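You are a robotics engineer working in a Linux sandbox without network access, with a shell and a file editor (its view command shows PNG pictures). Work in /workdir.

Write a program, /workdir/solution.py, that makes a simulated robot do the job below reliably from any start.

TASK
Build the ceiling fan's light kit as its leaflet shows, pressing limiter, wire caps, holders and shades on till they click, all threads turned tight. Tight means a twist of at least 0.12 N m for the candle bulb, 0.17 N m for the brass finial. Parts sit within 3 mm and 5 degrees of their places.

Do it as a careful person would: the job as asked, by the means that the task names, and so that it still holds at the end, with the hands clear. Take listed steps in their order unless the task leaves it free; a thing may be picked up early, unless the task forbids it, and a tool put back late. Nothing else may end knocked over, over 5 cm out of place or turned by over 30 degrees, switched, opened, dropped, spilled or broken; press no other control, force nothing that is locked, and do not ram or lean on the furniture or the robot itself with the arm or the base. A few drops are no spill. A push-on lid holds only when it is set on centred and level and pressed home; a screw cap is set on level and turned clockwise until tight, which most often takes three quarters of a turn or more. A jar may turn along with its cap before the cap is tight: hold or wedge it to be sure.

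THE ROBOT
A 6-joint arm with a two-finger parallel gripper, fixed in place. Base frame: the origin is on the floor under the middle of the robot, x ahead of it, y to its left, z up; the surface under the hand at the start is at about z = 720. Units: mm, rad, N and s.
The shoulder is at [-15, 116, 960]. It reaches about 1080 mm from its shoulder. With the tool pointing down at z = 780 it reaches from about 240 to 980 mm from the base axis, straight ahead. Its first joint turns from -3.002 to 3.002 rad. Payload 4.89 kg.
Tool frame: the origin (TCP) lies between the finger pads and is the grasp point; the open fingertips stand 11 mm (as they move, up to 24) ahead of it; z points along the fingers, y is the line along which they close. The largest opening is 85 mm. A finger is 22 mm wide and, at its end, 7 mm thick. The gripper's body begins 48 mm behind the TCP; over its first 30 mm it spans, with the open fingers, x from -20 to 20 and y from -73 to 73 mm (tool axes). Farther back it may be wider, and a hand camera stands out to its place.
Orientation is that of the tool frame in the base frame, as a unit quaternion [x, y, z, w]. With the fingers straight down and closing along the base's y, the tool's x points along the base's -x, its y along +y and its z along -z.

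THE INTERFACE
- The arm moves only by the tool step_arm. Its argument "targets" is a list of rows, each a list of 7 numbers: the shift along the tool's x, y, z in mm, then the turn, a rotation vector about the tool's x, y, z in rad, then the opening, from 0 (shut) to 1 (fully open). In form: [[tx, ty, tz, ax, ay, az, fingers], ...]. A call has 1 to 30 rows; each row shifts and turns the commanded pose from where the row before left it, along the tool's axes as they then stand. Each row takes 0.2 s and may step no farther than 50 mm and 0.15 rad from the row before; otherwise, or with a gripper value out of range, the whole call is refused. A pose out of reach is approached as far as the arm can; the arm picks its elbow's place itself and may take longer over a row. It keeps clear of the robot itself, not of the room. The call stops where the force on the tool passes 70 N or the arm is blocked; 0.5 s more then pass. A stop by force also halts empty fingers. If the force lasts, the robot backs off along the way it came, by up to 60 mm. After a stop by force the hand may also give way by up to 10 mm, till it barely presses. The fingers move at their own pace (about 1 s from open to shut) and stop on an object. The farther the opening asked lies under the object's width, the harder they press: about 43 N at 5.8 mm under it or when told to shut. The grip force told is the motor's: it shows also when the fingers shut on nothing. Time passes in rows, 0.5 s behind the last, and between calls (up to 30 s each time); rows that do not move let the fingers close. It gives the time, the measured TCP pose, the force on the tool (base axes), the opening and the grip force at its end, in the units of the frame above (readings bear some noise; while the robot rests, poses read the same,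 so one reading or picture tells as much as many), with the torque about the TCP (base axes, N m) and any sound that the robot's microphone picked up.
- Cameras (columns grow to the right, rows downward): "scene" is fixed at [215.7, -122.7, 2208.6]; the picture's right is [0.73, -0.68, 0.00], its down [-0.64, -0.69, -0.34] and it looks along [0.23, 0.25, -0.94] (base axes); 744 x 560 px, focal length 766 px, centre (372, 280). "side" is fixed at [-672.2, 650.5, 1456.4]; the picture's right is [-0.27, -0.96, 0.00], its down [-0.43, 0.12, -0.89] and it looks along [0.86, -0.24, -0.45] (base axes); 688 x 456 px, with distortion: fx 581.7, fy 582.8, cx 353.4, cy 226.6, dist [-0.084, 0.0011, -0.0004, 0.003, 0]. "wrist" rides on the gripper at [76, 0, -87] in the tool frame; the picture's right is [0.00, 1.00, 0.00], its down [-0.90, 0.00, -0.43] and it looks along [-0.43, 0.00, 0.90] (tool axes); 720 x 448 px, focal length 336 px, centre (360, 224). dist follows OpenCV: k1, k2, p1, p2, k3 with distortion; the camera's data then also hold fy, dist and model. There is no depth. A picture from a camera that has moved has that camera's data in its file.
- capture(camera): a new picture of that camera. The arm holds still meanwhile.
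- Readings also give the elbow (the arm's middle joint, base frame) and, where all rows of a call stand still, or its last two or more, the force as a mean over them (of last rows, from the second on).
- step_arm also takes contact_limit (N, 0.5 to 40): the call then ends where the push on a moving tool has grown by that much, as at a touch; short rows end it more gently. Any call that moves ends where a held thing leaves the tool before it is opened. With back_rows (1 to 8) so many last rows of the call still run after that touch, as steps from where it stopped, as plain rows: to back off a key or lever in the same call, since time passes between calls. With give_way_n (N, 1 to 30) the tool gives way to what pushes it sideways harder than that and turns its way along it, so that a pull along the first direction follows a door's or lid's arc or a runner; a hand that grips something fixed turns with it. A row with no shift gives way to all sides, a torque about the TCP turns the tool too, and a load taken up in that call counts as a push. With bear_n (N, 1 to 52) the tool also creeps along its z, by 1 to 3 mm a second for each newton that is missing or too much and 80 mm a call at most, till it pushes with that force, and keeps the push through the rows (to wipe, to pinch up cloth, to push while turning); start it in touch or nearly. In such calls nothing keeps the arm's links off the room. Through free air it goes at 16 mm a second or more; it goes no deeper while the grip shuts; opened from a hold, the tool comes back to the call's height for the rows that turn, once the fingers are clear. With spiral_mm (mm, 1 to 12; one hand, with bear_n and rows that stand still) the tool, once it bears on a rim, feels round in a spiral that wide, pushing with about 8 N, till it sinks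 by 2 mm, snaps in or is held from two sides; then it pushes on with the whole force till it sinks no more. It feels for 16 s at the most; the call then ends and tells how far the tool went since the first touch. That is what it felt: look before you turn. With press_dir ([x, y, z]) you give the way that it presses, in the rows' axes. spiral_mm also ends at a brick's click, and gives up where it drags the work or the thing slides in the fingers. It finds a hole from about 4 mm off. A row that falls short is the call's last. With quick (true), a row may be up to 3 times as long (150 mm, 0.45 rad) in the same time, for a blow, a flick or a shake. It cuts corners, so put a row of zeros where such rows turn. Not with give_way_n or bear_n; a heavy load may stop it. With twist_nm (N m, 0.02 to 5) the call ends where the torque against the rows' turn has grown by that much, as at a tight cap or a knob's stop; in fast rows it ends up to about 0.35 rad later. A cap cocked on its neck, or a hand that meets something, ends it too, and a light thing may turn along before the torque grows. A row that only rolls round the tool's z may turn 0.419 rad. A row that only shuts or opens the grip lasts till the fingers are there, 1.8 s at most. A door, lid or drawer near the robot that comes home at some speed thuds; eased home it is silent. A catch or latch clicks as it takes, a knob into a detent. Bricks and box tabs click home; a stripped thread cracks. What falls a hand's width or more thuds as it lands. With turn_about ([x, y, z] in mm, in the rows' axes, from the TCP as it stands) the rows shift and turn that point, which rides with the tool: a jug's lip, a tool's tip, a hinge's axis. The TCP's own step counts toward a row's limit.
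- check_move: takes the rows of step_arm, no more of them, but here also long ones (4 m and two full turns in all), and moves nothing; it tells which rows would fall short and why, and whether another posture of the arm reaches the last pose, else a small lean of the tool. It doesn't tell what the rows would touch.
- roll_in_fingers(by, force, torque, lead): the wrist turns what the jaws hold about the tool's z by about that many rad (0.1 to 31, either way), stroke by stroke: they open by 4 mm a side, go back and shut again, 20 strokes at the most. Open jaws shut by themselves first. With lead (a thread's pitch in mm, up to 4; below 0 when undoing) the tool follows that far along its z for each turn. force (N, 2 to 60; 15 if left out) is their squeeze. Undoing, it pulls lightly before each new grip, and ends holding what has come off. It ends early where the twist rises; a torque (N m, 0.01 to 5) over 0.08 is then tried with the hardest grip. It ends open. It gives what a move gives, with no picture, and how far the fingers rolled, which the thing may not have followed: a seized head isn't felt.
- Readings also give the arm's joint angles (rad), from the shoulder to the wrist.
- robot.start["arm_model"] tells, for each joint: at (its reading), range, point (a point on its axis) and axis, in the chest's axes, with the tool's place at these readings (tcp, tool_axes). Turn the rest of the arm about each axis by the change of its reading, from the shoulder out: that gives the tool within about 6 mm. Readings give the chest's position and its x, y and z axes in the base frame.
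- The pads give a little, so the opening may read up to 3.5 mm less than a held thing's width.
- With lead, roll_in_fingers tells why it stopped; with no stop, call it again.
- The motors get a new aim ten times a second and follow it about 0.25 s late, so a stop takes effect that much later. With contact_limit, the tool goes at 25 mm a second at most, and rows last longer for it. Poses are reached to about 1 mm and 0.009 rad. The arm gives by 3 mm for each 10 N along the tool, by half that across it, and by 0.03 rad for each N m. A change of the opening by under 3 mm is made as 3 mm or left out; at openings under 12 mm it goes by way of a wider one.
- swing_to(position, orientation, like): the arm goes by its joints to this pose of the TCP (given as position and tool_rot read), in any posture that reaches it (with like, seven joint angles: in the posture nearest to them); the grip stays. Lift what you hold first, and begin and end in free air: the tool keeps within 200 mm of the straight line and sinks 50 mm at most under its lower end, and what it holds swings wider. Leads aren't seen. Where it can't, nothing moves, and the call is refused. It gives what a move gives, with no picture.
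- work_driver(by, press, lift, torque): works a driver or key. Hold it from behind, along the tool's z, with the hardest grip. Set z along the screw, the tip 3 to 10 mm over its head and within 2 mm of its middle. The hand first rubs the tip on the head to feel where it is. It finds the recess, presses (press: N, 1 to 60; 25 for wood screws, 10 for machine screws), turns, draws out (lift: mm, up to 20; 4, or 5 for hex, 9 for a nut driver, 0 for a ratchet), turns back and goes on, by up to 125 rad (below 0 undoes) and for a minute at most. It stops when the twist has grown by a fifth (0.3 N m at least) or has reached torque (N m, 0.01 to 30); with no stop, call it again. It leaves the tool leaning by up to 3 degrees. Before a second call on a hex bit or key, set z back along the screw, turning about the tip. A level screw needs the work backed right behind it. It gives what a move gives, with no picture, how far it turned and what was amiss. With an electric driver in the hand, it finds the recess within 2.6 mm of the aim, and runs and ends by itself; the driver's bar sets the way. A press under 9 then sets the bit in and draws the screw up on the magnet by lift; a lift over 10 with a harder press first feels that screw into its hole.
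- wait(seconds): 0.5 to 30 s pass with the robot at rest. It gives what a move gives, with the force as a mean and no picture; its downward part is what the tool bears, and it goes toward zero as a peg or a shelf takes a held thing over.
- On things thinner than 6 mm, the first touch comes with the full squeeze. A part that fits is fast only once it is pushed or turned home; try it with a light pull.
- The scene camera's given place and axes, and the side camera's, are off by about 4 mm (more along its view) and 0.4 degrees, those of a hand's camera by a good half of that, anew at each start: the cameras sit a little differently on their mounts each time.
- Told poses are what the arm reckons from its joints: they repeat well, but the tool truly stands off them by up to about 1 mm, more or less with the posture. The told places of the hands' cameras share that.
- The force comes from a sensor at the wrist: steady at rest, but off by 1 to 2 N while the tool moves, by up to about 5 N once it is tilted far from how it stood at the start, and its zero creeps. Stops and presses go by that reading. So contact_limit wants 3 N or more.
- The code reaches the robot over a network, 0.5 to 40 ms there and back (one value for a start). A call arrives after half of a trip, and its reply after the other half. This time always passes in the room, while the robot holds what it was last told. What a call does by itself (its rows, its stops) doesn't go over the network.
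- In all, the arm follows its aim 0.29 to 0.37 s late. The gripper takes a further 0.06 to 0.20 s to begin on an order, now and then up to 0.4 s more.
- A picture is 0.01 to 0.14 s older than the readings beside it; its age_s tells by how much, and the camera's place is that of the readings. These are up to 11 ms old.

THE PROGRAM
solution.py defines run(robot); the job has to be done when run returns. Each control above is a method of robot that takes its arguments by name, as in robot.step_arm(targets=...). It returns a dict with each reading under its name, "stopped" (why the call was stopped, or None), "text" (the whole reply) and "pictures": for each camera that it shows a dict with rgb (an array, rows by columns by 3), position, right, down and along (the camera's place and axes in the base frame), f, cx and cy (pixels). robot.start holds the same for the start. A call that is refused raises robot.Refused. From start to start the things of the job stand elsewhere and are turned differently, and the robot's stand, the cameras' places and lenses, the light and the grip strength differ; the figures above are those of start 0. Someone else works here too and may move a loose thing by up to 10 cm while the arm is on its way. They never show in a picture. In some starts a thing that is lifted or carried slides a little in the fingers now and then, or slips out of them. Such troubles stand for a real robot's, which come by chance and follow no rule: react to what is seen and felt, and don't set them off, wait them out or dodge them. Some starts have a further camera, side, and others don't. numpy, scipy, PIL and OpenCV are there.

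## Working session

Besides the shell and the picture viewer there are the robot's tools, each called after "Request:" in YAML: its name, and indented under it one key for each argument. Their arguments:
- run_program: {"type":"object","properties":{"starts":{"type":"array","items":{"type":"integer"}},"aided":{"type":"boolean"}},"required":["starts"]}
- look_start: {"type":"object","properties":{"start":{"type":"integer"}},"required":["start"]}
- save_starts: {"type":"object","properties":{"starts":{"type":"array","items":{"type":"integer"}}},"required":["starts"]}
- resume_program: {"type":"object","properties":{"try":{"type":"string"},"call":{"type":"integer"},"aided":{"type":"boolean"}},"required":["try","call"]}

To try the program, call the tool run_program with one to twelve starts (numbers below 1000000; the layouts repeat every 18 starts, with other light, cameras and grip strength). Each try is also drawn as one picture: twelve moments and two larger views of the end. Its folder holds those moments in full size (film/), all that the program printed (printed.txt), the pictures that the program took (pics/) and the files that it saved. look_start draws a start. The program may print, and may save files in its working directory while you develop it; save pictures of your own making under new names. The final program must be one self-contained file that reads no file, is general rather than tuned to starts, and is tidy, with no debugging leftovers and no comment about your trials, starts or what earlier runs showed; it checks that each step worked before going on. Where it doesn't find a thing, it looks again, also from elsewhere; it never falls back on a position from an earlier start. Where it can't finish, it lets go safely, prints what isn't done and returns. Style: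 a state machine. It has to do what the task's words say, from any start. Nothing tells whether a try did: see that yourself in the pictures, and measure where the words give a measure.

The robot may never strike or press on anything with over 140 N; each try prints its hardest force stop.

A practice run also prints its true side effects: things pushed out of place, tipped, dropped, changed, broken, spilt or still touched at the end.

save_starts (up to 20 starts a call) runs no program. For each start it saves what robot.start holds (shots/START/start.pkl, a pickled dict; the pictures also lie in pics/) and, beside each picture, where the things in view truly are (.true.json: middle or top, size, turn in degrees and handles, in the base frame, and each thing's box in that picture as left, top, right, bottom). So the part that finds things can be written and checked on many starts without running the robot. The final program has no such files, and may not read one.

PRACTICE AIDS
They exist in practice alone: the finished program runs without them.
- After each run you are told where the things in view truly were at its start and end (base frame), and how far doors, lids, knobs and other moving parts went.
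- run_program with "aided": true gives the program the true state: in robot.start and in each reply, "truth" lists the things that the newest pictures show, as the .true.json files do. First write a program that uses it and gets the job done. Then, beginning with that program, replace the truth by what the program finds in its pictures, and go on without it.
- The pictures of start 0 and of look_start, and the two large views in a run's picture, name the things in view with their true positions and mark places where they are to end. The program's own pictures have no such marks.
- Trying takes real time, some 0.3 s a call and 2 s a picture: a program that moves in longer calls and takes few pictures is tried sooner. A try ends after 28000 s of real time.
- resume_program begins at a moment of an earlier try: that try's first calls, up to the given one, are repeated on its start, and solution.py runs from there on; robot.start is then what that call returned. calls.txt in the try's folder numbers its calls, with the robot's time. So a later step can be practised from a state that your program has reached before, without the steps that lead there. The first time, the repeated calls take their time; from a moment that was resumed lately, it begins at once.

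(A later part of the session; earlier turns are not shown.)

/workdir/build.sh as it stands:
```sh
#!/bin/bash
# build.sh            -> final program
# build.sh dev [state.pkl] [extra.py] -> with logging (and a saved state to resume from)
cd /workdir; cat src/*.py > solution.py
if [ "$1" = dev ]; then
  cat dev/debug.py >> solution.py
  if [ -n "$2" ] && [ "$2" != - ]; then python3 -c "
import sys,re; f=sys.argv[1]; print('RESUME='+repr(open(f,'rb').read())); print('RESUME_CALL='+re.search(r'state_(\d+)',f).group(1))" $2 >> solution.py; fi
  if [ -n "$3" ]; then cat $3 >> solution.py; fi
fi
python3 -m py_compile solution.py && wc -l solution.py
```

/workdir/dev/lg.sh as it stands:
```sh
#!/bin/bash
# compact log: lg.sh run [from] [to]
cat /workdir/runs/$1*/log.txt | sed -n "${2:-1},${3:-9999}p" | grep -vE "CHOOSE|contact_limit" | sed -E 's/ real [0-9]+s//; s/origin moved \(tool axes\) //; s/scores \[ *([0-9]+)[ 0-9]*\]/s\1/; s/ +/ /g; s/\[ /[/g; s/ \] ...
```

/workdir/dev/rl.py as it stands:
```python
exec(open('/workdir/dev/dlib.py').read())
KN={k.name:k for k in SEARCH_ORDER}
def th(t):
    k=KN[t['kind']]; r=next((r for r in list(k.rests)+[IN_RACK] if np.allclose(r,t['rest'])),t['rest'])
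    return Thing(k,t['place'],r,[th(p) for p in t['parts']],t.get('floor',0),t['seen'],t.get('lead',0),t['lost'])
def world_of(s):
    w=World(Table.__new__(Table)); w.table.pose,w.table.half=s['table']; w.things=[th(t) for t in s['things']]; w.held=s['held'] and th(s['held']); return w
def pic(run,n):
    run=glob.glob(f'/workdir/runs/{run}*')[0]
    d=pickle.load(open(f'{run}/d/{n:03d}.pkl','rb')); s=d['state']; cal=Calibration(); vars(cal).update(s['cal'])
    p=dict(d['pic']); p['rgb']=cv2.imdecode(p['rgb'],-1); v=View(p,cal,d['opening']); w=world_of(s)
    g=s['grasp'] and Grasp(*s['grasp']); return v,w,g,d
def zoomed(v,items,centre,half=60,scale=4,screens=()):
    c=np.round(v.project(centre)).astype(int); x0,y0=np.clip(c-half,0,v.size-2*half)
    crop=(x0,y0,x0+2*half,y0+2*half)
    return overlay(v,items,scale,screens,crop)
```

```bash
cd /workdir; W=200 dev/lg.sh 044_start9 110 207 | cut -c1-130 | awk 'NR<30 || NR>80'; cat dev/t23.py; ls runs/044_start9 runs/044_start9/film | head -60
```

```text
c150 p45 in hand: [0.4 0 0.2 0. 0.1 0.] still 0.83 slid 0.91 14 
c150 p46 saw fitter [-0.4 0.5 0.7 0.1 0 0.] score 0.60 n919 
c152 p46 INSERT wire cap
c153 p46 in hand: [0 0. 0 0 0 0] still 0.77 slid 0.90 14 
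c153 p47 saw fitter [-0.1 -0.2 -0.2 -0.1 0. 0] score 0.58 n1083 
c156 p47 feel short 7.1 F [-0.7, 0.5, -0.6]
c158 p47 SNAP wire cap
c160 p48 saw fitter [0.3 -0.4 0 0.1 -0.2 0] score 0.71 n991 
c160 p48 part off home [0.1 -0.3 1.4] tilt 0.4 2 0.83 54 
c163 p49 saw fitter [0.1 0.1 -0.2 0. 0.1 0.] score 0.72 n652 
c165 p49 feel short 5.1 F [-0.4, -0.4, 1.0]
c166 p49 {'bear_n': 24} [628.9, 304.8, 841.9] F [-6.2, -2.6, 24.5] o 0.0 heard: snap
c168 p49 CHECK wire cap
c171 p50 saw fitter [0.3 0 0.2 -0.1 0. 0] score 0.67 n753 
c171 p50 part off home [0. 0. 0.2] tilt 0.3 2 0.88 34 
c171 p50 SEARCH wire cap
c173 p51 other wire cap moved [290.3 840.8 731.5] [289.7 840.1 731.5] score 0.29 n49
c173 p51 plan wire cap [289.7 840.1 731.5] seat w 14 lean 0
c173 p51 FETCH wire cap
c175 p52 saw wire cap LOST score 0.36 n54 
c175 p52 SEARCH wire cap
c177 p53 other wire cap moved [289.7 840.1 731.5] [289.4 842.2 731.5] score 0.36 n54
c177 p53 plan wire cap [289.4 842.2 731.5] seat w 14 lean 0
c177 p53 FETCH wire cap
c179 p54 saw wire cap [1.4 -0.7 -0.1 0 0.1 6.7] score 0.37 n56 
c182 p55 saw wire cap LOST score 0.33 n62 
c182 p55 SEARCH wire cap
c184 p56 other wire cap moved [290.9 841.5 731.4] [290.2 839.8 731.5] score 0.33 n62
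c184 p56 plan wire cap [290.2 839.8 731.5] seat w 14 lean 0
exec(open('/workdir/dev/rl.py').read())
run=sys.argv[1]; ims=[]
for n in map(int,sys.argv[3:]):
    v,w,g,d=pic(run,n); k=float(sys.argv[2]); ims.append(cv2.resize(v.rgb[90:400,190:530,::-1],None,fx=k,fy=k,interpolation=cv2.INTER_CUBIC))
tile(ims,3)
runs/044_start9:
calls.txt
d
film
film.png
log.txt
pics
printed.txt
solution.py
state_104.pkl
state_105.pkl
state_107.pkl
state_109.pkl
state_114.pkl
state_116.pkl
state_118.pkl
state_135.pkl
state_137.pkl
state_158.pkl
state_170.pkl
state_172.pkl
state_174.pkl
state_176.pkl
state_181.pkl
state_183.pkl
state_185.pkl
state_187.pkl
state_189.pkl
state_191.pkl
state_193.pkl
state_198.pkl
state_200.pkl
state_202.pkl
state_204.pkl
state_206.pkl
state_208.pkl
state_210.pkl
state_215.pkl
state_217.pkl
state_222.pkl
state_35.pkl
state_50.pkl
state_51.pkl
state_74.pkl
state_76.pkl
state_89.pkl
state_90.pkl

runs/044_start9/film:
00_0s.png
01_26s.png
02_51s.png
03_77s.png
04_98s.png
05_135s.png
06_163s.png
07_212s.png
08_254s.png
09_323s.png
10_388s.png
```

```bash
cd /workdir; python3 dev/t23.py 044_start9 1.5 33 34 37 >/dev/null; cat dev/rl.py
```

```text
exec(open('/workdir/dev/dlib.py').read())
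KN={k.name:k for k in SEARCH_ORDER}
def th(t):
    k=KN[t['kind']]; r=next((r for r in list(k.rests)+[IN_RACK] if np.allclose(r,t['rest'])),t['rest'])
    return Thing(k,t['place'],r,[th(p) for p in t['parts']],t.get('floor',0),t['seen'],t.get('lead',0),t['lost'])
def world_of(s):
    w=World(Table.__new__(Table)); w.table.pose,w.table.half=s['table']; w.things=[th(t) for t in s['things']]; w.held=s['held'] and th(s['held']); return w
def pic(run,n):
    run=glob.glob(f'/workdir/runs/{run}*')[0]
    d=pickle.load(open(f'{run}/d/{n:03d}.pkl','rb')); s=d['state']; cal=Calibration(); vars(cal).update(s['cal'])
    p=dict(d['pic']); p['rgb']=cv2.imdecode(p['rgb'],-1); v=View(p,cal,d['opening']); w=world_of(s)
    g=s['grasp'] and Grasp(*s['grasp']); return v,w,g,d
def zoomed(v,items,centre,half=60,scale=4,screens=()):
    c=np.round(v.project(centre)).astype(int); x0,y0=np.clip(c-half,0,v.size-2*half)
    crop=(x0,y0,x0+2*half,y0+2*half)
    return overlay(v,items,scale,screens,crop)
```

View /workdir/v/m.png

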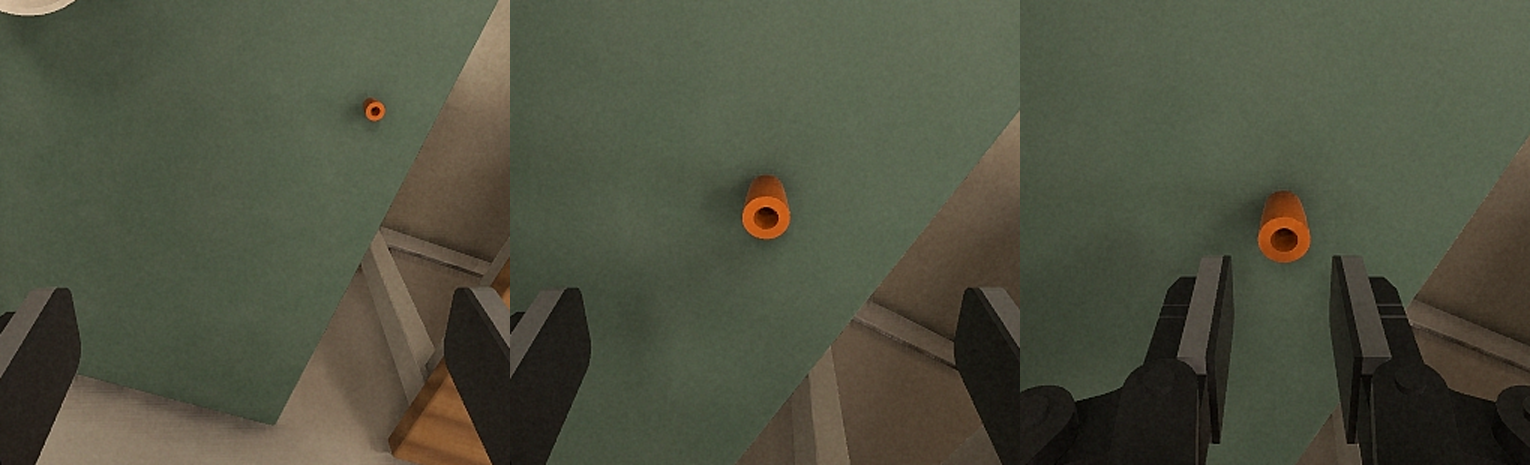

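```bash
cd /workdir; cat dev/x.py; ./build.sh dev - dev/x.py
```

```text
LIMIT=9000; MAXSET=6
2247 solution.py
```

Request:
run_program:
  starts: [14,16,20,21,22,24,25,26]

```text
start 14: the program ran to its end; ended at 1906 s after 723 calls; force stops 0; side effects: none; picture: runs/045_start14/film.png
truly, at the start (base frame, mm): fan light fitter middle [703.0, 190.0, 791.0], turned 67.0 degrees; hub cover middle [897.0, -23.0, 747.0], turned -45.0 degrees; shade holder middle [558.0, 68.0, 730.0], turned -127.0 degrees; candle bulb middle [1021.0, 34.0, 738.0], turned 73.0 degrees; glass shade middle [401.0, 573.0, 768.0], turned -97.0 degrees; shade holder middle [1026.0, -102.0, 730.0], turned -80.0 degrees; candle bulb middle [792.0, -144.0, 738.0], turned 143.0 degrees; glass shade middle [522.0, 327.0, 768.0], turned 40.0 degrees; shade holder middle [945.0, -219.0, 730.0], turned -136.0 degrees; candle bulb middle [673.0, -93.0, 738.0], turned -111.0 degrees; glass shade middle [395.0, 230.0, 768.0], turned -35.0 degrees; shade holder middle [786.0, -203.0, 730.0], turned 144.0 degrees; candle bulb middle [879.0, -271.0, 738.0], turned -22.0 degrees; glass shade middle [248.0, 364.0, 768.0], turned 116.0 degrees; wire cap middle [626.0, 35.0, 727.0], turned -44.0 degrees; wire cap middle [585.0, -16.0, 727.0], turned -101.0 degrees
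truly, at the end (base frame, mm): fan light fitter middle [699.0, 188.0, 791.0], turned 63.0 degrees; hub cover middle [699.0, 187.0, 821.0], turned -40.0 degrees; shade holder middle [806.0, 222.0, 796.0], turned 78.0 degrees; candle bulb middle [665.0, 294.0, 848.0], turned 138.0 degrees; glass shade middle [593.0, 154.0, 838.0], turned -78.0 degrees; shade holder middle [593.0, 154.0, 796.0], turned -72.0 degrees; candle bulb middle [733.0, 81.0, 848.0], turned -42.0 degrees; glass shade middle [806.0, 222.0, 838.0], turned -45.0 degrees; shade holder middle [665.0, 294.0, 796.0], turned 92.0 degrees; candle bulb middle [806.0, 222.0, 848.0], turned 103.0 degrees; glass shade middle [733.0, 81.0, 838.0], turned -22.0 degrees; shade holder middle [733.0, 81.0, 796.0], turned -5.0 degrees; candle bulb middle [593.0, 154.0, 848.0], turned -162.0 degrees; glass shade middle [665.0, 294.0, 838.0], turned -68.0 degrees; wire cap middle [707.0, 161.0, 807.0], turned -57.0 degrees; wire cap middle [673.0, 179.0, 807.0], turned -146.0 degrees
shade: the way to the seat is not as planned
The light kit is built.

start 16: the program ran to its end; ended at 1861 s after 709 calls; force stops 0; side effects: none; picture: runs/045_start16/film.png
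truly, at the start (base frame, mm): fan light fitter middle [559.0, 347.0, 791.0], turned -45.0 degrees; hub cover middle [872.0, 321.0, 747.0], turned -66.0 degrees; shade holder middle [575.0, 155.0, 730.0], turned -37.0 degrees; candle bulb middle [895.0, -118.0, 738.0], turned 10.0 degrees; glass shade middle [282.0, 699.0, 768.0], turned 11.0 degrees; shade holder middle [630.0, 77.0, 730.0], turned 1.0 degrees; candle bulb middle [822.0, 106.0, 736.0], turned 31.0 degrees; glass shade middle [412.0, 597.0, 768.0], turned 143.0 degrees; shade holder middle [718.0, 38.0, 730.0], turned -41.0 degrees; candle bulb middle [695.0, 462.0, 738.0], turned 43.0 degrees; glass shade middle [346.0, 404.0, 768.0], turned 123.0 degrees; shade holder middle [940.0, 33.0, 730.0], turned -136.0 degrees; candle bulb middle [962.0, 211.0, 738.0], turned -166.0 degrees; glass shade middle [183.0, 547.0, 768.0], turned -22.0 degrees; wire cap middle [488.0, 479.0, 727.0], turned 137.0 degrees; wire cap middle [440.0, 470.0, 727.0], turned 35.0 degrees
truly, at the end (base frame, mm): fan light fitter middle [560.0, 346.0, 791.0], turned -48.0 degrees; hub cover middle [559.0, 347.0, 821.0], turned -56.0 degrees; shade holder middle [671.0, 340.0, 796.0], turned -142.0 degrees; candle bulb middle [448.0, 352.0, 848.0], turned -168.0 degrees; glass shade middle [448.0, 352.0, 838.0], turned -128.0 degrees; shade holder middle [566.0, 458.0, 796.0], turned 52.0 degrees; candle bulb middle [554.0, 234.0, 848.0], turned -59.0 degrees; glass shade middle [566.0, 458.0, 838.0], turned 127.0 degrees; shade holder middle [554.0, 234.0, 796.0], turned -173.0 degrees; candle bulb middle [566.0, 458.0, 848.0], turned 133.0 degrees; glass shade middle [671.0, 340.0, 838.0], turned -153.0 degrees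; shade holder middle [448.0, 352.0, 796.0], turned 168.0 degrees; candle bulb middle [671.0, 340.0, 848.0], turned 96.0 degrees; glass shade middle [554.0, 234.0, 838.0], turned -145.0 degrees; wire cap middle [560.0, 374.0, 807.0], turned 88.0 degrees; wire cap middle [532.0, 348.0, 807.0], turned -156.0 degrees
The light kit is built.

start 20: the program ran to its end; ended at 1580 s after 566 calls; force stops 0; side effects: none; picture: runs/045_start20/film.png
truly, at the start (base frame, mm): fan light fitter middle [549.0, 156.0, 791.0], turned -44.0 degrees; hub cover middle [828.0, -27.0, 747.0], turned -49.0 degrees; shade holder middle [787.0, 118.0, 730.0], turned 44.0 degrees; candle bulb middle [542.0, -47.0, 738.0], turned 152.0 degrees; glass shade middle [246.0, 550.0, 768.0], turned -161.0 degrees; shade holder middle [950.0, 32.0, 730.0], turned -12.0 degrees; candle bulb middle [739.0, 48.0, 738.0], turned -40.0 degrees; glass shade middle [431.0, 386.0, 768.0], turned 92.0 degrees; shade holder middle [713.0, -171.0, 730.0], turned -51.0 degrees; candle bulb middle [877.0, -166.0, 738.0], turned 94.0 degrees; glass shade middle [361.0, 227.0, 768.0], turned -55.0 degrees; shade holder middle [804.0, -260.0, 730.0], turned -158.0 degrees; candle bulb middle [617.0, -130.0, 738.0], turned -165.0 degrees; glass shade middle [225.0, 339.0, 768.0], turned -53.0 degrees; wire cap middle [439.0, 32.0, 727.0], turned -60.0 degrees; wire cap middle [412.0, 111.0, 727.0], turned 173.0 degrees
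truly, at the end (base frame, mm): fan light fitter middle [557.0, 156.0, 791.0], turned -48.0 degrees; hub cover middle [558.0, 156.0, 821.0], turned -34.0 degrees; shade holder middle [669.0, 149.0, 796.0], turned -170.0 degrees; candle bulb middle [542.0, -47.0, 738.0], turned 152.0 degrees; glass shade middle [246.0, 550.0, 768.0], turned -161.0 degrees; shade holder middle [551.0, 44.0, 796.0], turned 140.0 degrees; candle bulb middle [669.0, 149.0, 848.0], turned 70.0 degrees; glass shade middle [431.0, 386.0, 768.0], turned 92.0 degrees; shade holder middle [564.0, 268.0, 796.0], turned 125.0 degrees; candle bulb middle [551.0, 44.0, 848.0], turned -104.0 degrees; glass shade middle [425.0, 565.0, 768.0], turned -37.0 degrees; shade holder middle [446.0, 163.0, 796.0], turned 162.0 degrees; candle bulb middle [564.0, 268.0, 848.0], turned 96.0 degrees; glass shade middle [225.0, 339.0, 768.0], turned -53.0 degrees; wire cap middle [558.0, 183.0, 807.0], turned 89.0 degrees; wire cap middle [530.0, 158.0, 807.0], turned 41.0 degrees
bulb: the fitter is not where it was
bulb: it does not sit at its place
bulb: it is not to be seen on its seat
bulb: it is not tight
bulb: it is not to be seen on its seat
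bulb: it is not tight
bulb: it is not to be seen on its seat
dev stop

start 21: the program ran to its end; ended at 1768 s after 662 calls; force stops 0; side effects: none; picture: runs/045_start21/film.png
truly, at the start (base frame, mm): fan light fitter middle [523.0, 241.0, 791.0], turned -45.0 degrees; hub cover middle [876.0, 252.0, 747.0], turned 152.0 degrees; shade holder middle [549.0, 56.0, 730.0], turned -51.0 degrees; candle bulb middle [666.0, 332.0, 738.0], turned -159.0 degrees; glass shade middle [380.0, 609.0, 768.0], turned -58.0 degrees; shade holder middle [601.0, -15.0, 730.0], turned -44.0 degrees; candle bulb middle [735.0, 252.0, 738.0], turned -127.0 degrees; glass shade middle [502.0, 463.0, 768.0], turned -44.0 degrees; shade holder middle [706.0, -120.0, 730.0], turned 111.0 degrees; candle bulb middle [774.0, -182.0, 738.0], turned -131.0 degrees; glass shade middle [370.0, 396.0, 768.0], turned -44.0 degrees; shade holder middle [806.0, 110.0, 730.0], turned -19.0 degrees; candle bulb middle [852.0, -106.0, 738.0], turned 96.0 degrees; glass shade middle [189.0, 543.0, 768.0], turned 119.0 degrees; wire cap middle [285.0, 283.0, 727.0], turned 31.0 degrees; wire cap middle [465.0, 112.0, 727.0], turned 121.0 degrees
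truly, at the end (base frame, mm): fan light fitter middle [525.0, 243.0, 791.0], turned -46.0 degrees; hub cover middle [525.0, 242.0, 821.0], turned 155.0 degrees; shade holder middle [637.0, 241.0, 796.0], turned -74.0 degrees; candle bulb middle [523.0, 131.0, 848.0], turned -119.0 degrees; glass shade middle [523.0, 131.0, 838.0], turned -153.0 degrees; shade holder middle [527.0, 355.0, 796.0], turned 12.0 degrees; candle bulb middle [413.0, 245.0, 848.0], turned 162.0 degrees; glass shade middle [527.0, 355.0, 838.0], turned -34.0 degrees; shade holder middle [413.0, 245.0, 796.0], turned 74.0 degrees; candle bulb middle [527.0, 355.0, 848.0], turned 142.0 degrees; glass shade middle [637.0, 241.0, 838.0], turned 81.0 degrees; shade holder middle [523.0, 131.0, 796.0], turned -172.0 degrees; candle bulb middle [637.0, 241.0, 848.0], turned -37.0 degrees; glass shade middle [413.0, 245.0, 838.0], turned 47.0 degrees; wire cap middle [497.0, 244.0, 807.0], turned 174.0 degrees; wire cap middle [524.0, 271.0, 807.0], turned 70.0 degrees
The light kit is built.

start 22: the program ran to its end; ended at 1801 s after 697 calls; force stops 0; side effects: none; picture: runs/045_start22/film.png
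truly, at the start (base frame, mm): fan light fitter middle [594.0, 244.0, 791.0], turned 129.0 degrees; hub cover middle [827.0, 94.0, 747.0], turned -92.0 degrees; shade holder middle [404.0, 171.0, 730.0], turned 34.0 degrees; candle bulb middle [729.0, 150.0, 738.0], turned -131.0 degrees; glass shade middle [304.0, 634.0, 768.0], turned 1.0 degrees; shade holder middle [615.0, -78.0, 730.0], turned -45.0 degrees; candle bulb middle [534.0, 44.0, 738.0], turned -30.0 degrees; glass shade middle [347.0, 392.0, 768.0], turned -43.0 degrees; shade holder middle [735.0, -200.0, 730.0], turned 105.0 degrees; candle bulb middle [859.0, -254.0, 738.0], turned -38.0 degrees; glass shade middle [249.0, 298.0, 768.0], turned 50.0 degrees; shade holder middle [933.0, -213.0, 730.0], turned -162.0 degrees; candle bulb middle [645.0, -157.0, 738.0], turned 72.0 degrees; glass shade middle [211.0, 460.0, 768.0], turned 150.0 degrees; wire cap middle [435.0, 318.0, 727.0], turned 125.0 degrees; wire cap middle [342.0, 242.0, 727.0], turned -168.0 degrees
truly, at the end (base frame, mm): fan light fitter middle [597.0, 244.0, 791.0], turned 124.0 degrees; hub cover middle [598.0, 244.0, 821.0], turned -83.0 degrees; shade holder middle [707.0, 224.0, 796.0], turned -34.0 degrees; candle bulb middle [707.0, 224.0, 848.0], turned -121.0 degrees; glass shade middle [487.0, 265.0, 838.0], turned -146.0 degrees; shade holder middle [618.0, 354.0, 796.0], turned -31.0 degrees; candle bulb middle [618.0, 354.0, 848.0], turned 100.0 degrees; glass shade middle [707.0, 224.0, 838.0], turned 60.0 degrees; shade holder middle [577.0, 134.0, 796.0], turned -61.0 degrees; candle bulb middle [487.0, 265.0, 848.0], turned 170.0 degrees; glass shade middle [618.0, 354.0, 838.0], turned 60.0 degrees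; shade holder middle [487.0, 265.0, 796.0], turned 140.0 degrees; candle bulb middle [577.0, 134.0, 848.0], turned -105.0 degrees; glass shade middle [577.0, 134.0, 838.0], turned 30.0 degrees; wire cap middle [624.0, 238.0, 807.0], turned -70.0 degrees; wire cap middle [593.0, 217.0, 807.0], turned -92.0 degrees
The light kit is built.

start 24: the program ran to its end; ended at 1882 s after 677 calls; force stops 0; side effects: none; picture: runs/045_start24/film.png
truly, at the start (base frame, mm): fan light fitter middle [588.0, 208.0, 791.0], turned -48.0 degrees; hub cover middle [885.0, 99.0, 747.0], turned -139.0 degrees; shade holder middle [801.0, 45.0, 730.0], turned 47.0 degrees; candle bulb middle [905.0, -5.0, 738.0], turned 45.0 degrees; glass shade middle [383.0, 520.0, 768.0], turned -53.0 degrees; shade holder middle [607.0, 15.0, 730.0], turned -50.0 degrees; candle bulb middle [811.0, 217.0, 738.0], turned -36.0 degrees; glass shade middle [532.0, 435.0, 768.0], turned 26.0 degrees; shade holder middle [930.0, -119.0, 730.0], turned -156.0 degrees; candle bulb middle [730.0, -93.0, 738.0], turned -29.0 degrees; glass shade middle [366.0, 278.0, 768.0], turned -34.0 degrees; shade holder middle [815.0, -208.0, 730.0], turned 142.0 degrees; candle bulb middle [895.0, -263.0, 738.0], turned 119.0 degrees; glass shade middle [200.0, 409.0, 768.0], turned -44.0 degrees; wire cap middle [698.0, 85.0, 727.0], turned -66.0 degrees; wire cap middle [755.0, 309.0, 727.0], turned 141.0 degrees
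truly, at the end (base frame, mm): fan light fitter middle [588.0, 209.0, 791.0], turned -50.0 degrees; hub cover middle [587.0, 208.0, 821.0], turned -128.0 degrees; shade holder middle [597.0, 321.0, 796.0], turned -147.0 degrees; candle bulb middle [476.0, 218.0, 848.0], turned 146.0 degrees; glass shade middle [579.0, 97.0, 838.0], turned 116.0 degrees; shade holder middle [699.0, 200.0, 796.0], turned 125.0 degrees; candle bulb middle [699.0, 200.0, 848.0], turned 81.0 degrees; glass shade middle [597.0, 321.0, 838.0], turned 28.0 degrees; shade holder middle [579.0, 97.0, 796.0], turned 26.0 degrees; candle bulb middle [579.0, 97.0, 848.0], turned -76.0 degrees; glass shade middle [699.0, 200.0, 838.0], turned 159.0 degrees; shade holder middle [476.0, 218.0, 796.0], turned 87.0 degrees; candle bulb middle [597.0, 321.0, 848.0], turned 154.0 degrees; glass shade middle [476.0, 218.0, 838.0], turned -165.0 degrees; wire cap middle [560.0, 212.0, 807.0], turned 168.0 degrees; wattage limiter middle [604.0, 190.0, 805.0], turned -49.0 degrees
The light kit is built.

start 25: the program ran to its end; ended at 1541 s after 553 calls; force stops 0; side effects: none; picture: runs/045_start25/film.png
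truly, at the start (base frame, mm): fan light fitter middle [507.0, 310.0, 791.0], turned -46.0 degrees; hub cover middle [792.0, 141.0, 747.0], turned -44.0 degrees; shade holder middle [545.0, 114.0, 730.0], turned 140.0 degrees; candle bulb middle [649.0, 437.0, 738.0], turned 44.0 degrees; glass shade middle [226.0, 633.0, 768.0], turned 72.0 degrees; shade holder middle [637.0, 28.0, 730.0], turned 75.0 degrees; candle bulb middle [725.0, 293.0, 738.0], turned 122.0 degrees; glass shade middle [398.0, 483.0, 768.0], turned 40.0 degrees; shade holder middle [865.0, 286.0, 730.0], turned 17.0 degrees; candle bulb middle [820.0, 44.0, 738.0], turned -131.0 degrees; glass shade middle [295.0, 391.0, 768.0], turned 41.0 degrees; shade holder middle [834.0, -55.0, 730.0], turned 55.0 degrees; candle bulb middle [927.0, 111.0, 738.0], turned 76.0 degrees; glass shade middle [165.0, 491.0, 768.0], turned -134.0 degrees; wire cap middle [668.0, 365.0, 727.0], turned 42.0 degrees; wire cap middle [495.0, 546.0, 727.0], turned 123.0 degrees
truly, at the end (base frame, mm): fan light fitter middle [512.0, 310.0, 791.0], turned -50.0 degrees; hub cover middle [511.0, 310.0, 821.0], turned -20.0 degrees; shade holder middle [623.0, 301.0, 796.0], turned -35.0 degrees; candle bulb middle [623.0, 301.0, 848.0], turned -60.0 degrees; glass shade middle [226.0, 633.0, 768.0], turned 72.0 degrees; shade holder middle [521.0, 421.0, 796.0], turned 129.0 degrees; candle bulb middle [521.0, 421.0, 848.0], turned 69.0 degrees; glass shade middle [398.0, 483.0, 768.0], turned 40.0 degrees; shade holder middle [502.0, 198.0, 796.0], turned -36.0 degrees; candle bulb middle [502.0, 198.0, 848.0], turned -84.0 degrees; glass shade middle [295.0, 391.0, 768.0], turned 41.0 degrees; shade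 holder middle [400.0, 319.0, 796.0], turned -15.0 degrees; candle bulb middle [927.0, 111.0, 738.0], turned 76.0 degrees; glass shade middle [165.0, 491.0, 768.0], turned -134.0 degrees; wire cap middle [513.0, 337.0, 807.0], turned 77.0 degrees; wire cap middle [484.0, 313.0, 807.0], turned 172.0 degrees
bulb: the fitter is not where it was
bulb: it does not sit at its place
bulb: it is not to be seen on its seat
bulb: it is not tight
bulb: it is not to be seen on its seat
bulb: it is not to be seen on its seat
bulb: it is not tight
dev stop

start 26: the program ran to its end; ended at 1679 s after 644 calls; force stops 0; side effects: none; picture: runs/045_start26/film.png
truly, at the start (base frame, mm): fan light fitter middle [590.0, 289.0, 791.0], turned -12.0 degrees; hub cover middle [826.0, 190.0, 747.0], turned -23.0 degrees; shade holder middle [442.0, 157.0, 730.0], turned -15.0 degrees; candle bulb middle [656.0, -22.0, 738.0], turned -53.0 degrees; glass shade middle [281.0, 617.0, 768.0], turned 155.0 degrees; shade holder middle [565.0, 38.0, 730.0], turned 169.0 degrees; candle bulb middle [708.0, 103.0, 738.0], turned -37.0 degrees; glass shade middle [405.0, 459.0, 768.0], turned 79.0 degrees; shade holder middle [704.0, -107.0, 730.0], turned -92.0 degrees; candle bulb middle [920.0, -110.0, 738.0], turned -47.0 degrees; glass shade middle [288.0, 331.0, 768.0], turned -40.0 degrees; shade holder middle [760.0, -190.0, 730.0], turned -11.0 degrees; candle bulb middle [848.0, -61.0, 738.0], turned -136.0 degrees; glass shade middle [151.0, 502.0, 768.0], turned 66.0 degrees; wire cap middle [619.0, -82.0, 727.0], turned 32.0 degrees; wire cap middle [730.0, 150.0, 727.0], turned 73.0 degrees
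truly, at the end (base frame, mm): fan light fitter middle [591.0, 290.0, 791.0], turned -13.0 degrees; hub cover middle [591.0, 289.0, 821.0], turned -13.0 degrees; shade holder middle [686.0, 348.0, 796.0], turned -143.0 degrees; candle bulb middle [686.0, 348.0, 848.0], turned 85.0 degrees; glass shade middle [532.0, 385.0, 838.0], turned -177.0 degrees; shade holder middle [650.0, 194.0, 796.0], turned 174.0 degrees; candle bulb middle [532.0, 385.0, 848.0], turned 137.0 degrees; glass shade middle [686.0, 348.0, 838.0], turned -135.0 degrees; shade holder middle [532.0, 385.0, 796.0], turned -39.0 degrees; candle bulb middle [495.0, 231.0, 848.0], turned 154.0 degrees; glass shade middle [650.0, 194.0, 838.0], turned -68.0 degrees; shade holder middle [495.0, 231.0, 796.0], turned 121.0 degrees; candle bulb middle [650.0, 194.0, 848.0], turned -95.0 degrees; glass shade middle [495.0, 231.0, 838.0], turned 118.0 degrees; wire cap middle [576.0, 313.0, 807.0], turned 105.0 degrees; wire cap middle [567.0, 276.0, 807.0], turned -125.0 degrees
The light kit is built.
```

```bash
cd /workdir; for s in 20 25; do echo == $s; W=190 dev/lg.sh 045_start$s | grep -n -B14 -A45 "the fitter is not where" | cut -d- -f2- | head -75; done
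```

```text
== 20
c433 p93 saw fitter [0.1 1. 0. 0.2 0. 0] score 0.49 n1087 
c436 p93 feel short 6.6 F [-1.6, -2.9, 0.5]
c438 p93 SCREW bulb
c440 p94 saw fitter [0 -0.5 -0.2 0.1 0. 0.1] score 0.62 n1008 
c440 p94 part off home [-0.2 -0.3 7.5] tilt 0.2 4 0.87 98 
c443 p95 saw fitter [-0.3 0.1 0.1 0. 0 0.] score 0.62 n941 
c445 p95 feel short 0.5 F [0.5, 0.2, 0.0]
c446 p95 roll_in_fingers {'by': 12.566370614359172, 'force': 15, 'torque': 0.08, 'lead': 2.5} [550.6, 43.7, 866.9] F [-0.1, 0.5, -0.1] o 48.4 fingers rolled: 12.566 | strokes: 5
c447 p95 roll_in_fingers {'by': 12.566370614359172, 'force': 15, 'torque': 0.08, 'lead': 2.5} [550.8, 44.0, 865.7] F [0.2, 0.0, -0.4] o 48.4 fingers rolled: 5.829 | strokes: 4 | stopped: the
c450 p95 {'bear_n': 15} [550.9, 44.0, 865.8] F [-3.4, 0.5, 14.9] o 33.2 
c458 p95 twists [0.07, 0.04, 0.03, 0.19, 0.19, 0.23, 0.24, 0.24, 0.25, 0.26, 0.04] True
c460 p95 CHECK bulb
c462 p96 saw fitter LOST score 0.26 n678 
c462 p96 part off home [38.4 176. -82.] tilt 0.2 1 0.15 64 
266:c462 p96 !! bulb: the fitter is not where it was
c462 p96 RECOVER bulb
c463 p96 SEARCH bulb
c465 p97 other fitter moved [548.5 155.9 791.5] [557.7 156.2 792.] score 0.26 n678
c465 p97 CHECK bulb
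c468 p98 saw fitter [-0.4 -0.4 -0.3 0 0 0.5] score 0.59 n960 
c468 p98 part off home [0.1 0.1 3.4] tilt 17.7 68 0.54 45 
c468 p98 !! bulb: it does not sit at its place
c468 p98 RECOVER bulb
c468 p98 SCREW bulb
c470 p99 saw fitter [0.4 0.3 -0.2 0.1 0 0] score 0.54 n1010 
c470 p99 part off home [0. 0. -0.6] tilt 16.4 68 0.28 67 
c470 p99 !! bulb: it is not to be seen on its seat
c470 p99 RECOVER bulb
c470 p99 SCREW bulb
c472 p100 saw fitter [-0.8 -0.3 0. -0.1 0. 0.] score 0.60 n988 
c472 p100 part off home [0.1 0 10.8] tilt 8.9 68 0.45 45 
c474 p101 saw fitter [0.3 0.3 -0.3 0.2 0.1 0] score 0.55 n1030 
c477 p102 saw fitter [0.9 -0.1 0.1 -0.1 -0.3 0] score 0.57 n819 
c479 p102 feel short -0.0 F [0.0, 0.0, -0.2]
c480 p102 roll_in_fingers {'by': 12.566370614359172, 'force': 15, 'torque': 0.08, 'lead': 2.5} [445.7, 162.8, 871.4] F [0.1, 0.0, -0.1] o 0.0 fingers rolled: 0.0 | strokes: 0 | stopped: the 
c481 p102 roll_in_fingers {'by': 12.566370614359172, 'force': 15, 'torque': 0.08, 'lead': 2.5} [445.7, 162.8, 871.4] F [0.3, 0.0, 0.3] o 0.0 fingers rolled: 0.0 | strokes: 0 | stopped: the j
c482 p102 roll_in_fingers {'by': 12.566370614359172, 'force': 15, 'torque': 0.08, 'lead': 2.5} [445.8, 162.8, 871.5] F [0.1, 0.2, -0.1] o 0.0 fingers rolled: 0.0 | strokes: 0 | stopped: the 
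c483 p102 roll_in_fingers {'by': 12.566370614359172, 'force': 15, 'torque': 0.08, 'lead': 2.5} [445.7, 162.8, 871.4] F [0.1, 0.2, 0.0] o 0.0 fingers rolled: 0.0 | strokes: 0 | stopped: the j
c484 p102 roll_in_fingers {'by': 12.566370614359172, 'force': 15, 'torque': 0.08, 'lead': 2.5} [445.7, 162.8, 871.4] F [0.0, 0.2, 0.2] o 0.0 fingers rolled: 0.0 | strokes: 0 | stopped: the j
c485 p102 roll_in_fingers {'by': 12.566370614359172, 'force': 15, 'torque': 0.08, 'lead': 2.5} [445.7, 162.8, 871.4] F [0.3, 0.2, -0.2] o 0.0 fingers rolled: 0.0 | strokes: 0 | stopped: the 
c486 p102 roll_in_fingers {'by': 12.566370614359172, 'force': 15, 'torque': 0.08, 'lead': 2.5} [445.7, 162.8, 871.4] F [0.4, 0.0, 0.0] o 0.0 fingers rolled: 0.0 | strokes: 0 | stopped: the j
c487 p102 roll_in_fingers {'by': 12.566370614359172, 'force': 15, 'torque': 0.08, 'lead': 2.5} [445.7, 162.8, 871.4] F [0.2, -0.1, -0.2] o 0.0 fingers rolled: 0.0 | strokes: 0 | stopped: the
c488 p102 roll_in_fingers {'by': 12.566370614359172, 'force': 15, 'torque': 0.08, 'lead': 2.5} [445.8, 162.8, 871.5] F [0.3, 0.2, -0.2] o 0.0 fingers rolled: 0.0 | strokes: 0 | stopped: the 
c489 p102 roll_in_fingers {'by': 12.566370614359172, 'force': 15, 'torque': 0.08, 'lead': 2.5} [445.7, 162.8, 871.4] F [0.4, 0.1, 0.1] o 0.0 fingers rolled: 0.0 | strokes: 0 | stopped: the j
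c490 p102 roll_in_fingers {'by': 12.566370614359172, 'force': 15, 'torque': 0.08, 'lead': 2.5} [445.7, 162.8, 871.4] F [0.3, 0.0, 0.0] o 0.0 fingers rolled: 0.0 | strokes: 0 | stopped: the j
c491 p102 roll_in_fingers {'by': 12.566370614359172, 'force': 15, 'torque': 0.08, 'lead': 2.5} [445.7, 162.8, 871.4] F [0.1, 0.0, 0.1] o 0.0 fingers rolled: 0.0 | strokes: 0 | stopped: the j
c492 p102 roll_in_fingers {'by': 12.566370614359172, 'force': 15, 'torque': 0.08, 'lead': 2.5} [445.7, 162.8, 871.4] F [0.3, 0.2, 0.1] o 0.0 fingers rolled: 0.0 | strokes: 0 | stopped: the j
c493 p102 roll_in_fingers {'by': 12.566370614359172, 'force': 15, 'torque': 0.08, 'lead': 2.5} [445.7, 162.8, 871.4] F [0.1, 0.1, -0.1] o 0.0 fingers rolled: 0.0 | strokes: 0 | stopped: the 
c494 p102 roll_in_fingers {'by': 12.566370614359172, 'force': 15, 'torque': 0.08, 'lead': 2.5} [445.7, 162.8, 871.4] F [0.1, 0.4, -0.1] o 0.0 fingers rolled: 0.0 | strokes: 0 | stopped: the 
c495 p102 roll_in_fingers {'by': 12.566370614359172, 'force': 15, 'torque': 0.08, 'lead': 2.5} [445.8, 162.8, 871.5] F [0.1, 0.0, 0.0] o 0.0 fingers rolled: 0.0 | strokes: 0 | stopped: the j
c496 p102 roll_in_fingers {'by': 12.566370614359172, 'force': 15, 'torque': 0.08, 'lead': 2.5} [445.8, 162.8, 871.5] F [0.2, 0.3, 0.3] o 0.0 fingers rolled: 0.0 | strokes: 0 | stopped: the j
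c497 p102 roll_in_fingers {'by': 12.566370614359172, 'force': 15, 'torque': 0.08, 'lead': 2.5} [445.7, 162.8, 871.4] F [0.5, -0.2, 0.1] o 0.0 fingers rolled: 0.0 | strokes: 0 | stopped: the 
c498 p102 roll_in_fingers {'by': 12.566370614359172, 'force': 15, 'torque': 0.08, 'lead': 2.5} [445.7, 162.8, 871.4] F [0.0, 0.0, 0.3] o 0.0 fingers rolled: 0.0 | strokes: 0 | stopped: the j
c499 p102 roll_in_fingers {'by': 12.566370614359172, 'force': 15, 'torque': 0.08, 'lead': 2.5} [445.7, 162.8, 871.4] F [0.3, 0.2, 0.3] o 0.0 fingers rolled: 0.0 | strokes: 0 | stopped: the j
c500 p102 roll_in_fingers {'by': 12.566370614359172, 'force': 15, 'torque': 0.08, 'lead': 2.5} [445.7, 162.8, 871.4] F [0.3, 0.3, -0.1] o 0.0 fingers rolled: 0.0 | strokes: 0 | stopped: the 
c501 p102 roll_in_fingers {'by': 12.566370614359172, 'force': 15, 'torque': 0.08, 'lead': 2.5} [445.8, 162.8, 871.5] F [0.0, -0.3, 0.1] o 0.0 fingers rolled: 0.0 | strokes: 0 | stopped: the 
c502 p102 roll_in_fingers {'by': 12.55751918948772, 'force': 15, 'torque': 0.08, 'lead': 2.5} [445.7, 162.8, 871.4] F [-0.1, -0.1, 0.1] o 0.0 fingers rolled: 0.0 | strokes: 0 | stopped: the 
c503 p102 roll_in_fingers {'by': 11.55751918948772, 'force': 15, 'torque': 0.08, 'lead': 2.5} [445.7, 162.8, 871.4] F [0.1, 0.0, 0.2] o 0.0 fingers rolled: 0.0 | strokes: 0 | stopped: the ja
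c504 p102 roll_in_fingers {'by': 10.55751918948772, 'force': 15, 'torque': 0.08, 'lead': 2.5} [445.7, 162.8, 871.4] F [0.0, -0.2, -0.1] o 0.0 fingers rolled: 0.0 | strokes: 0 | stopped: the 
c505 p102 roll_in_fingers {'by': 9.55751918948772, 'force': 15, 'torque': 0.08, 'lead': 2.5} [445.7, 162.8, 871.4] F [0.0, 0.1, -0.1] o 0.0 fingers rolled: 0.0 | strokes: 0 | stopped: the ja
== 25
c425 p90 {'bear_n': 11} [498.4, 184.6, 865.8] F [-3.0, -2.4, 13.2] o 32.3 
c428 p90 feel short 6.7 F [0.1, 0.9, -1.9]
c430 p90 SCREW bulb
c432 p91 saw fitter [0.3 0.9 0 0.1 0.1 0.3] score 0.55 n1101 
c432 p91 part off home [0.1 -0.3 9.] tilt 0.5 4 0.72 99 
c435 p92 saw fitter [0.2 0.6 0 0.3 -0.1 0] score 0.56 n895 
c437 p92 feel short 0.0 F [0.5, -0.1, -0.2]
c438 p92 roll_in_fingers {'by': 12.566370614359172, 'force': 15, 'torque': 0.08, 'lead': 2.5} [502.7, 197.4, 866.8] F [0.5, -0.3, 0.0] o 48.8 fingers rolled: 12.566 | strokes: 5
c439 p92 roll_in_fingers {'by': 12.566370614359172, 'force': 15, 'torque': 0.08, 'lead': 2.5} [502.7, 197.9, 864.9] F [0.6, -0.2, -0.6] o 48.4 fingers rolled: 5.707 | strokes: 4 | stopped: t
c442 p92 {'bear_n': 15} [502.7, 197.9, 864.9] F [-2.7, -0.7, 14.7] o 32.3 
c445 p92 twists [0.02, 0.01, -0.01, 0.23, 0.23, 0.22] True
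c447 p92 CHECK bulb
c449 p93 saw fitter LOST score 0.33 n872 
c449 p93 part off home [-70.3 126.8 -82.4] tilt 0.3 10 0.22 70 
261:c449 p93 !! bulb: the fitter is not where it was
c449 p93 RECOVER bulb
c450 p93 SEARCH bulb
c452 p94 other fitter moved [505.9 309.9 792.] [512.3 310.2 792.5] score 0.33 n872
c452 p94 CHECK bulb
c455 p95 saw fitter [-0.2 0.1 -0.2 0. -0.1 0.1] score 0.52 n866 
c455 p95 part off home [0.3 0.2 -2.1] tilt 18.7 68 0.36 48 
c455 p95 !! bulb: it does not sit at its place
c455 p95 RECOVER bulb
c455 p95 SCREW bulb
c457 p96 saw fitter [0.3 0.4 -0.4 0.2 0.2 0.1] score 0.52 n1088 
c457 p96 part off home [0 0.1 -0.8] tilt 0.8 68 0.27 96 
c457 p96 !! bulb: it is not to be seen on its seat
c457 p96 RECOVER bulb
c457 p96 SCREW bulb
c459 p97 saw fitter [0 -0.5 0.5 -0.3 -0.2 -0.1] score 0.52 n939 
c459 p97 part off home [0 0.2 0.] tilt 14.1 68 0.43 49 
c461 p98 saw fitter [0 0.3 -0.5 0.3 0.2 0.1] score 0.51 n1083 
c464 p99 saw fitter [-0.3 0 0. -0.1 0.2 -0.1] score 0.53 n855 
c466 p99 feel short -0.6 F [0.2, 0.1, -0.1]
c467 p99 roll_in_fingers {'by': 12.566370614359172, 'force': 15, 'torque': 0.08, 'lead': 2.5} [400.7, 319.3, 861.8] F [0.1, 0.0, -0.1] o 0.0 fingers rolled: 0.0 | strokes: 0 | stopped: the j
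c468 p99 roll_in_fingers {'by': 12.566370614359172, 'force': 15, 'torque': 0.08, 'lead': 2.5} [400.7, 319.3, 861.8] F [0.0, 0.0, -0.1] o 0.0 fingers rolled: 0.0 | strokes: 0 | stopped: the j
c469 p99 roll_in_fingers {'by': 12.566370614359172, 'force': 15, 'torque': 0.08, 'lead': 2.5} [400.7, 319.3, 861.8] F [0.0, 0.0, -0.2] o 0.0 fingers rolled: 0.0 | strokes: 0 | stopped: the j
c470 p99 roll_in_fingers {'by': 12.566370614359172, 'force': 15, 'torque': 0.08, 'lead': 2.5} [400.7, 319.3, 861.8] F [0.1, 0.0, 0.1] o 0.0 fingers rolled: 0.0 | strokes: 0 | stopped: the ja
c471 p99 roll_in_fingers {'by': 12.566370614359172, 'force': 15, 'torque': 0.08, 'lead': 2.5} [400.7, 319.3, 861.8] F [0.0, -0.1, 0.0] o 0.0 fingers rolled: 0.0 | strokes: 0 | stopped: the j
c472 p99 roll_in_fingers {'by': 12.566370614359172, 'force': 15, 'torque': 0.08, 'lead': 2.5} [400.7, 319.3, 861.8] F [0.1, 0.1, -0.2] o 0.0 fingers rolled: 0.0 | strokes: 0 | stopped: the j
c473 p99 roll_in_fingers {'by': 12.566370614359172, 'force': 15, 'torque': 0.08, 'lead': 2.5} [400.7, 319.3, 861.8] F [0.1, 0.0, 0.0] o 0.0 fingers rolled: 0.0 | strokes: 0 | stopped: the ja
c474 p99 roll_in_fingers {'by': 12.566370614359172, 'force': 15, 'torque': 0.08, 'lead': 2.5} [400.7, 319.3, 861.8] F [-0.1, -0.2, 0.0] o 0.0 fingers rolled: 0.0 | strokes: 0 | stopped: the 
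c475 p99 roll_in_fingers {'by': 12.566370614359172, 'force': 15, 'torque': 0.08, 'lead': 2.5} [400.7, 319.3, 861.8] F [0.1, -0.1, 0.1] o 0.0 fingers rolled: 0.0 | strokes: 0 | stopped: the j
c476 p99 roll_in_fingers {'by': 12.566370614359172, 'force': 15, 'torque': 0.08, 'lead': 2.5} [400.7, 319.3, 861.8] F [0.1, -0.3, 0.0] o 0.0 fingers rolled: 0.0 | strokes: 0 | stopped: the j
c477 p99 roll_in_fingers {'by': 12.566370614359172, 'force': 15, 'torque': 0.08, 'lead': 2.5} [400.7, 319.3, 861.8] F [0.1, 0.0, -0.1] o 0.0 fingers rolled: 0.0 | strokes: 0 | stopped: the j
c478 p99 roll_in_fingers {'by': 12.566370614359172, 'force': 15, 'torque': 0.08, 'lead': 2.5} [400.7, 319.3, 861.8] F [0.2, -0.3, 0.0] o 0.0 fingers rolled: 0.0 | strokes: 0 | stopped: the j
c479 p99 roll_in_fingers {'by': 12.566370614359172, 'force': 15, 'torque': 0.08, 'lead': 2.5} [400.7, 319.3, 861.8] F [0.2, -0.1, 0.0] o 0.0 fingers rolled: 0.0 | strokes: 0 | stopped: the j
c480 p99 roll_in_fingers {'by': 12.566370614359172, 'force': 15, 'torque': 0.08, 'lead': 2.5} [400.7, 319.3, 861.8] F [0.2, 0.1, 0.0] o 0.0 fingers rolled: 0.0 | strokes: 0 | stopped: the ja
c481 p99 roll_in_fingers {'by': 12.566370614359172, 'force': 15, 'torque': 0.08, 'lead': 2.5} [400.7, 319.3, 861.8] F [0.1, -0.2, 0.0] o 0.0 fingers rolled: 0.0 | strokes: 0 | stopped: the j
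c482 p99 roll_in_fingers {'by': 12.566370614359172, 'force': 15, 'torque': 0.08, 'lead': 2.5} [400.7, 319.3, 861.8] F [0.1, -0.2, 0.1] o 0.0 fingers rolled: 0.0 | strokes: 0 | stopped: the j
c483 p99 roll_in_fingers {'by': 12.566370614359172, 'force': 15, 'torque': 0.08, 'lead': 2.5} [400.7, 319.3, 861.8] F [0.3, 0.2, 0.0] o 0.0 fingers rolled: 0.0 | strokes: 0 | stopped: the ja
c484 p99 roll_in_fingers {'by': 12.566370614359172, 'force': 15, 'torque': 0.08, 'lead': 2.5} [400.7, 319.3, 861.8] F [0.1, -0.2, -0.1] o 0.0 fingers rolled: 0.0 | strokes: 0 | stopped: the 
c485 p99 roll_in_fingers {'by': 12.566370614359172, 'force': 15, 'torque': 0.08, 'lead': 2.5} [400.7, 319.3, 861.8] F [0.2, 0.0, -0.1] o 0.0 fingers rolled: 0.0 | strokes: 0 | stopped: the j
c486 p99 roll_in_fingers {'by': 12.566370614359172, 'force': 15, 'torque': 0.08, 'lead': 2.5} [400.7, 319.3, 861.8] F [-0.1, -0.2, 0.2] o 0.0 fingers rolled: 0.0 | strokes: 0 | stopped: the 
c487 p99 roll_in_fingers {'by': 12.566370614359172, 'force': 15, 'torque': 0.08, 'lead': 2.5} [400.7, 319.3, 861.8] F [0.1, 0.0, 0.0] o 0.0 fingers rolled: 0.0 | strokes: 0 | stopped: the ja
c488 p99 roll_in_fingers {'by': 12.566370614359172, 'force': 15, 'torque': 0.08, 'lead': 2.5} [400.7, 319.3, 861.8] F [0.1, 0.0, 0.0] o 0.0 fingers rolled: 0.0 | strokes: 0 | stopped: the ja
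c489 p99 roll_in_fingers {'by': 12.55751918948772, 'force': 15, 'torque': 0.08, 'lead': 2.5} [400.7, 319.3, 861.8] F [0.2, -0.1, -0.1] o 0.0 fingers rolled: 0.0 | strokes: 0 | stopped: the j
c490 p99 roll_in_fingers {'by': 11.55751918948772, 'force': 15, 'torque': 0.08, 'lead': 2.5} [400.7, 319.3, 861.8] F [0.1, 0.0, -0.1] o 0.0 fingers rolled: 0.0 | strokes: 0 | stopped: the ja
c491 p99 roll_in_fingers {'by': 10.55751918948772, 'force': 15, 'torque': 0.08, 'lead': 2.5} [400.7, 319.3, 861.8] F [0.0, -0.1, -0.1] o 0.0 fingers rolled: 0.0 | strokes: 0 | stopped: the j
c492 p99 roll_in_fingers {'by': 9.55751918948772, 'force': 15, 'torque': 0.08, 'lead': 2.5} [400.7, 319.3, 861.8] F [0.1, 0.0, 0.0] o 0.0 fingers rolled: 0.0 | strokes: 0 | stopped: the jaws
```

```bash
cd /workdir; cat dev/moves.py; for r in 033 041 042; do python3 dev/moves.py $r 2>&1 | cut -c1-170; done; grep -h "fitter moved\|fitter LOST" runs/0[34]*/log.txt | cut -c1-150 | head -20
```

```text
exec(open('/workdir/dev/rl.py').read())
import re
np.set_printoptions(precision=0)
for run in sorted(p for a in sys.argv[1:] for p in glob.glob(f'/workdir/runs/{a}*')):
    fs=sorted(glob.glob(run+'/d/*.pkl')); prev=None; out=[]
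    for f in fs[17:]:
        s=pickle.load(open(f,'rb'))['state']; w=world_of(s)
        if not w.things: continue
        cur=[(t.kind.name,t.middle,t) for t in w.things]
        if prev and len(prev)==len(cur):
            for (a,m,_),(b,n,t) in zip(prev,cur):
                if a==b and 15<norm(m-n)<130 and not t.lost:
                    gap=distances(w.screens(t),skin(t.pieces,3),80).min()
                    out.append(f'p{f[-7:-4]} {a} {norm(m-n):.0f}mm gap {gap:.0f} r {norm(n[:2]-SHOULDER[:2]):.0f}')
        prev=cur
    print(os.path.basename(run),len(fs),'; '.join(out))
033_start1 112 p043 cover 80mm gap 40 r 882
033_start2 136 
033_start3 144 p062 holder 101mm gap 32 r 495
033_start4 140 p072 holder 64mm gap 80 r 933
033_start5 115 
033_start6 91 p019 limiter 56mm gap 12 r 903
041_start10 163 p074 shade 87mm gap 27 r 524
041_start12 149 
041_start18 82 
041_start7 137 
041_start8 134 
041_start9 149 
042_start11 161 
042_start13 144 
042_start14 34 p028 wire cap 97mm gap 11 r 659
042_start15 137 
042_start16 55 
042_start17 77 
042_start19 157 p076 holder 59mm gap 47 r 747; p077 holder 19mm gap 49 r 763
042_start23 136 
[1634s c687 p83]    saw fitter LOST score 0.34 n845 truth-est [-2.5 -8.5 -1.1] tilt 0/0
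[1642s c689 p84]    other fitter moved [512.5 311.5 792.1] [511.1 303.2 792.4] score 0.34 n845
[1317s c466 p95]    saw fitter LOST score 0.29 n777 truth-est [ 8.  -0.7 -1.1] tilt 0/0
[1324s c469 p96]    other fitter moved [546.  155.7 792.1] [553.8 155.1 792.4] score 0.29 n777
[968s c366 p83]    saw fitter LOST score 0.27 n915 truth-est [ 0.5  7.8 -1.4] tilt 0/0
[982s c371 p85]    other fitter moved [522.5 239.2 792.4] [523.  248.7 790.7] score 0.27 n915
[600s c269 p62]    other fitter LOST [546.4 279.1 791.5] [546.4 279.1 791.5] score 0.25 n536
[622s c278 p64]    saw fitter LOST score 0.25 n536 truth-est [ 2.6  2.9 -0.5] tilt 0/0
[1358s c462 p96]    saw fitter LOST score 0.26 n678 
[1366s c465 p97]    other fitter moved [548.5 155.9 791.5] [557.7 156.2 792. ] score 0.26 n678
[1312s c449 p93]    saw fitter LOST score 0.33 n872 
[1320s c452 p94]    other fitter moved [505.9 309.9 792. ] [512.3 310.2 792.5] score 0.33 n872
```

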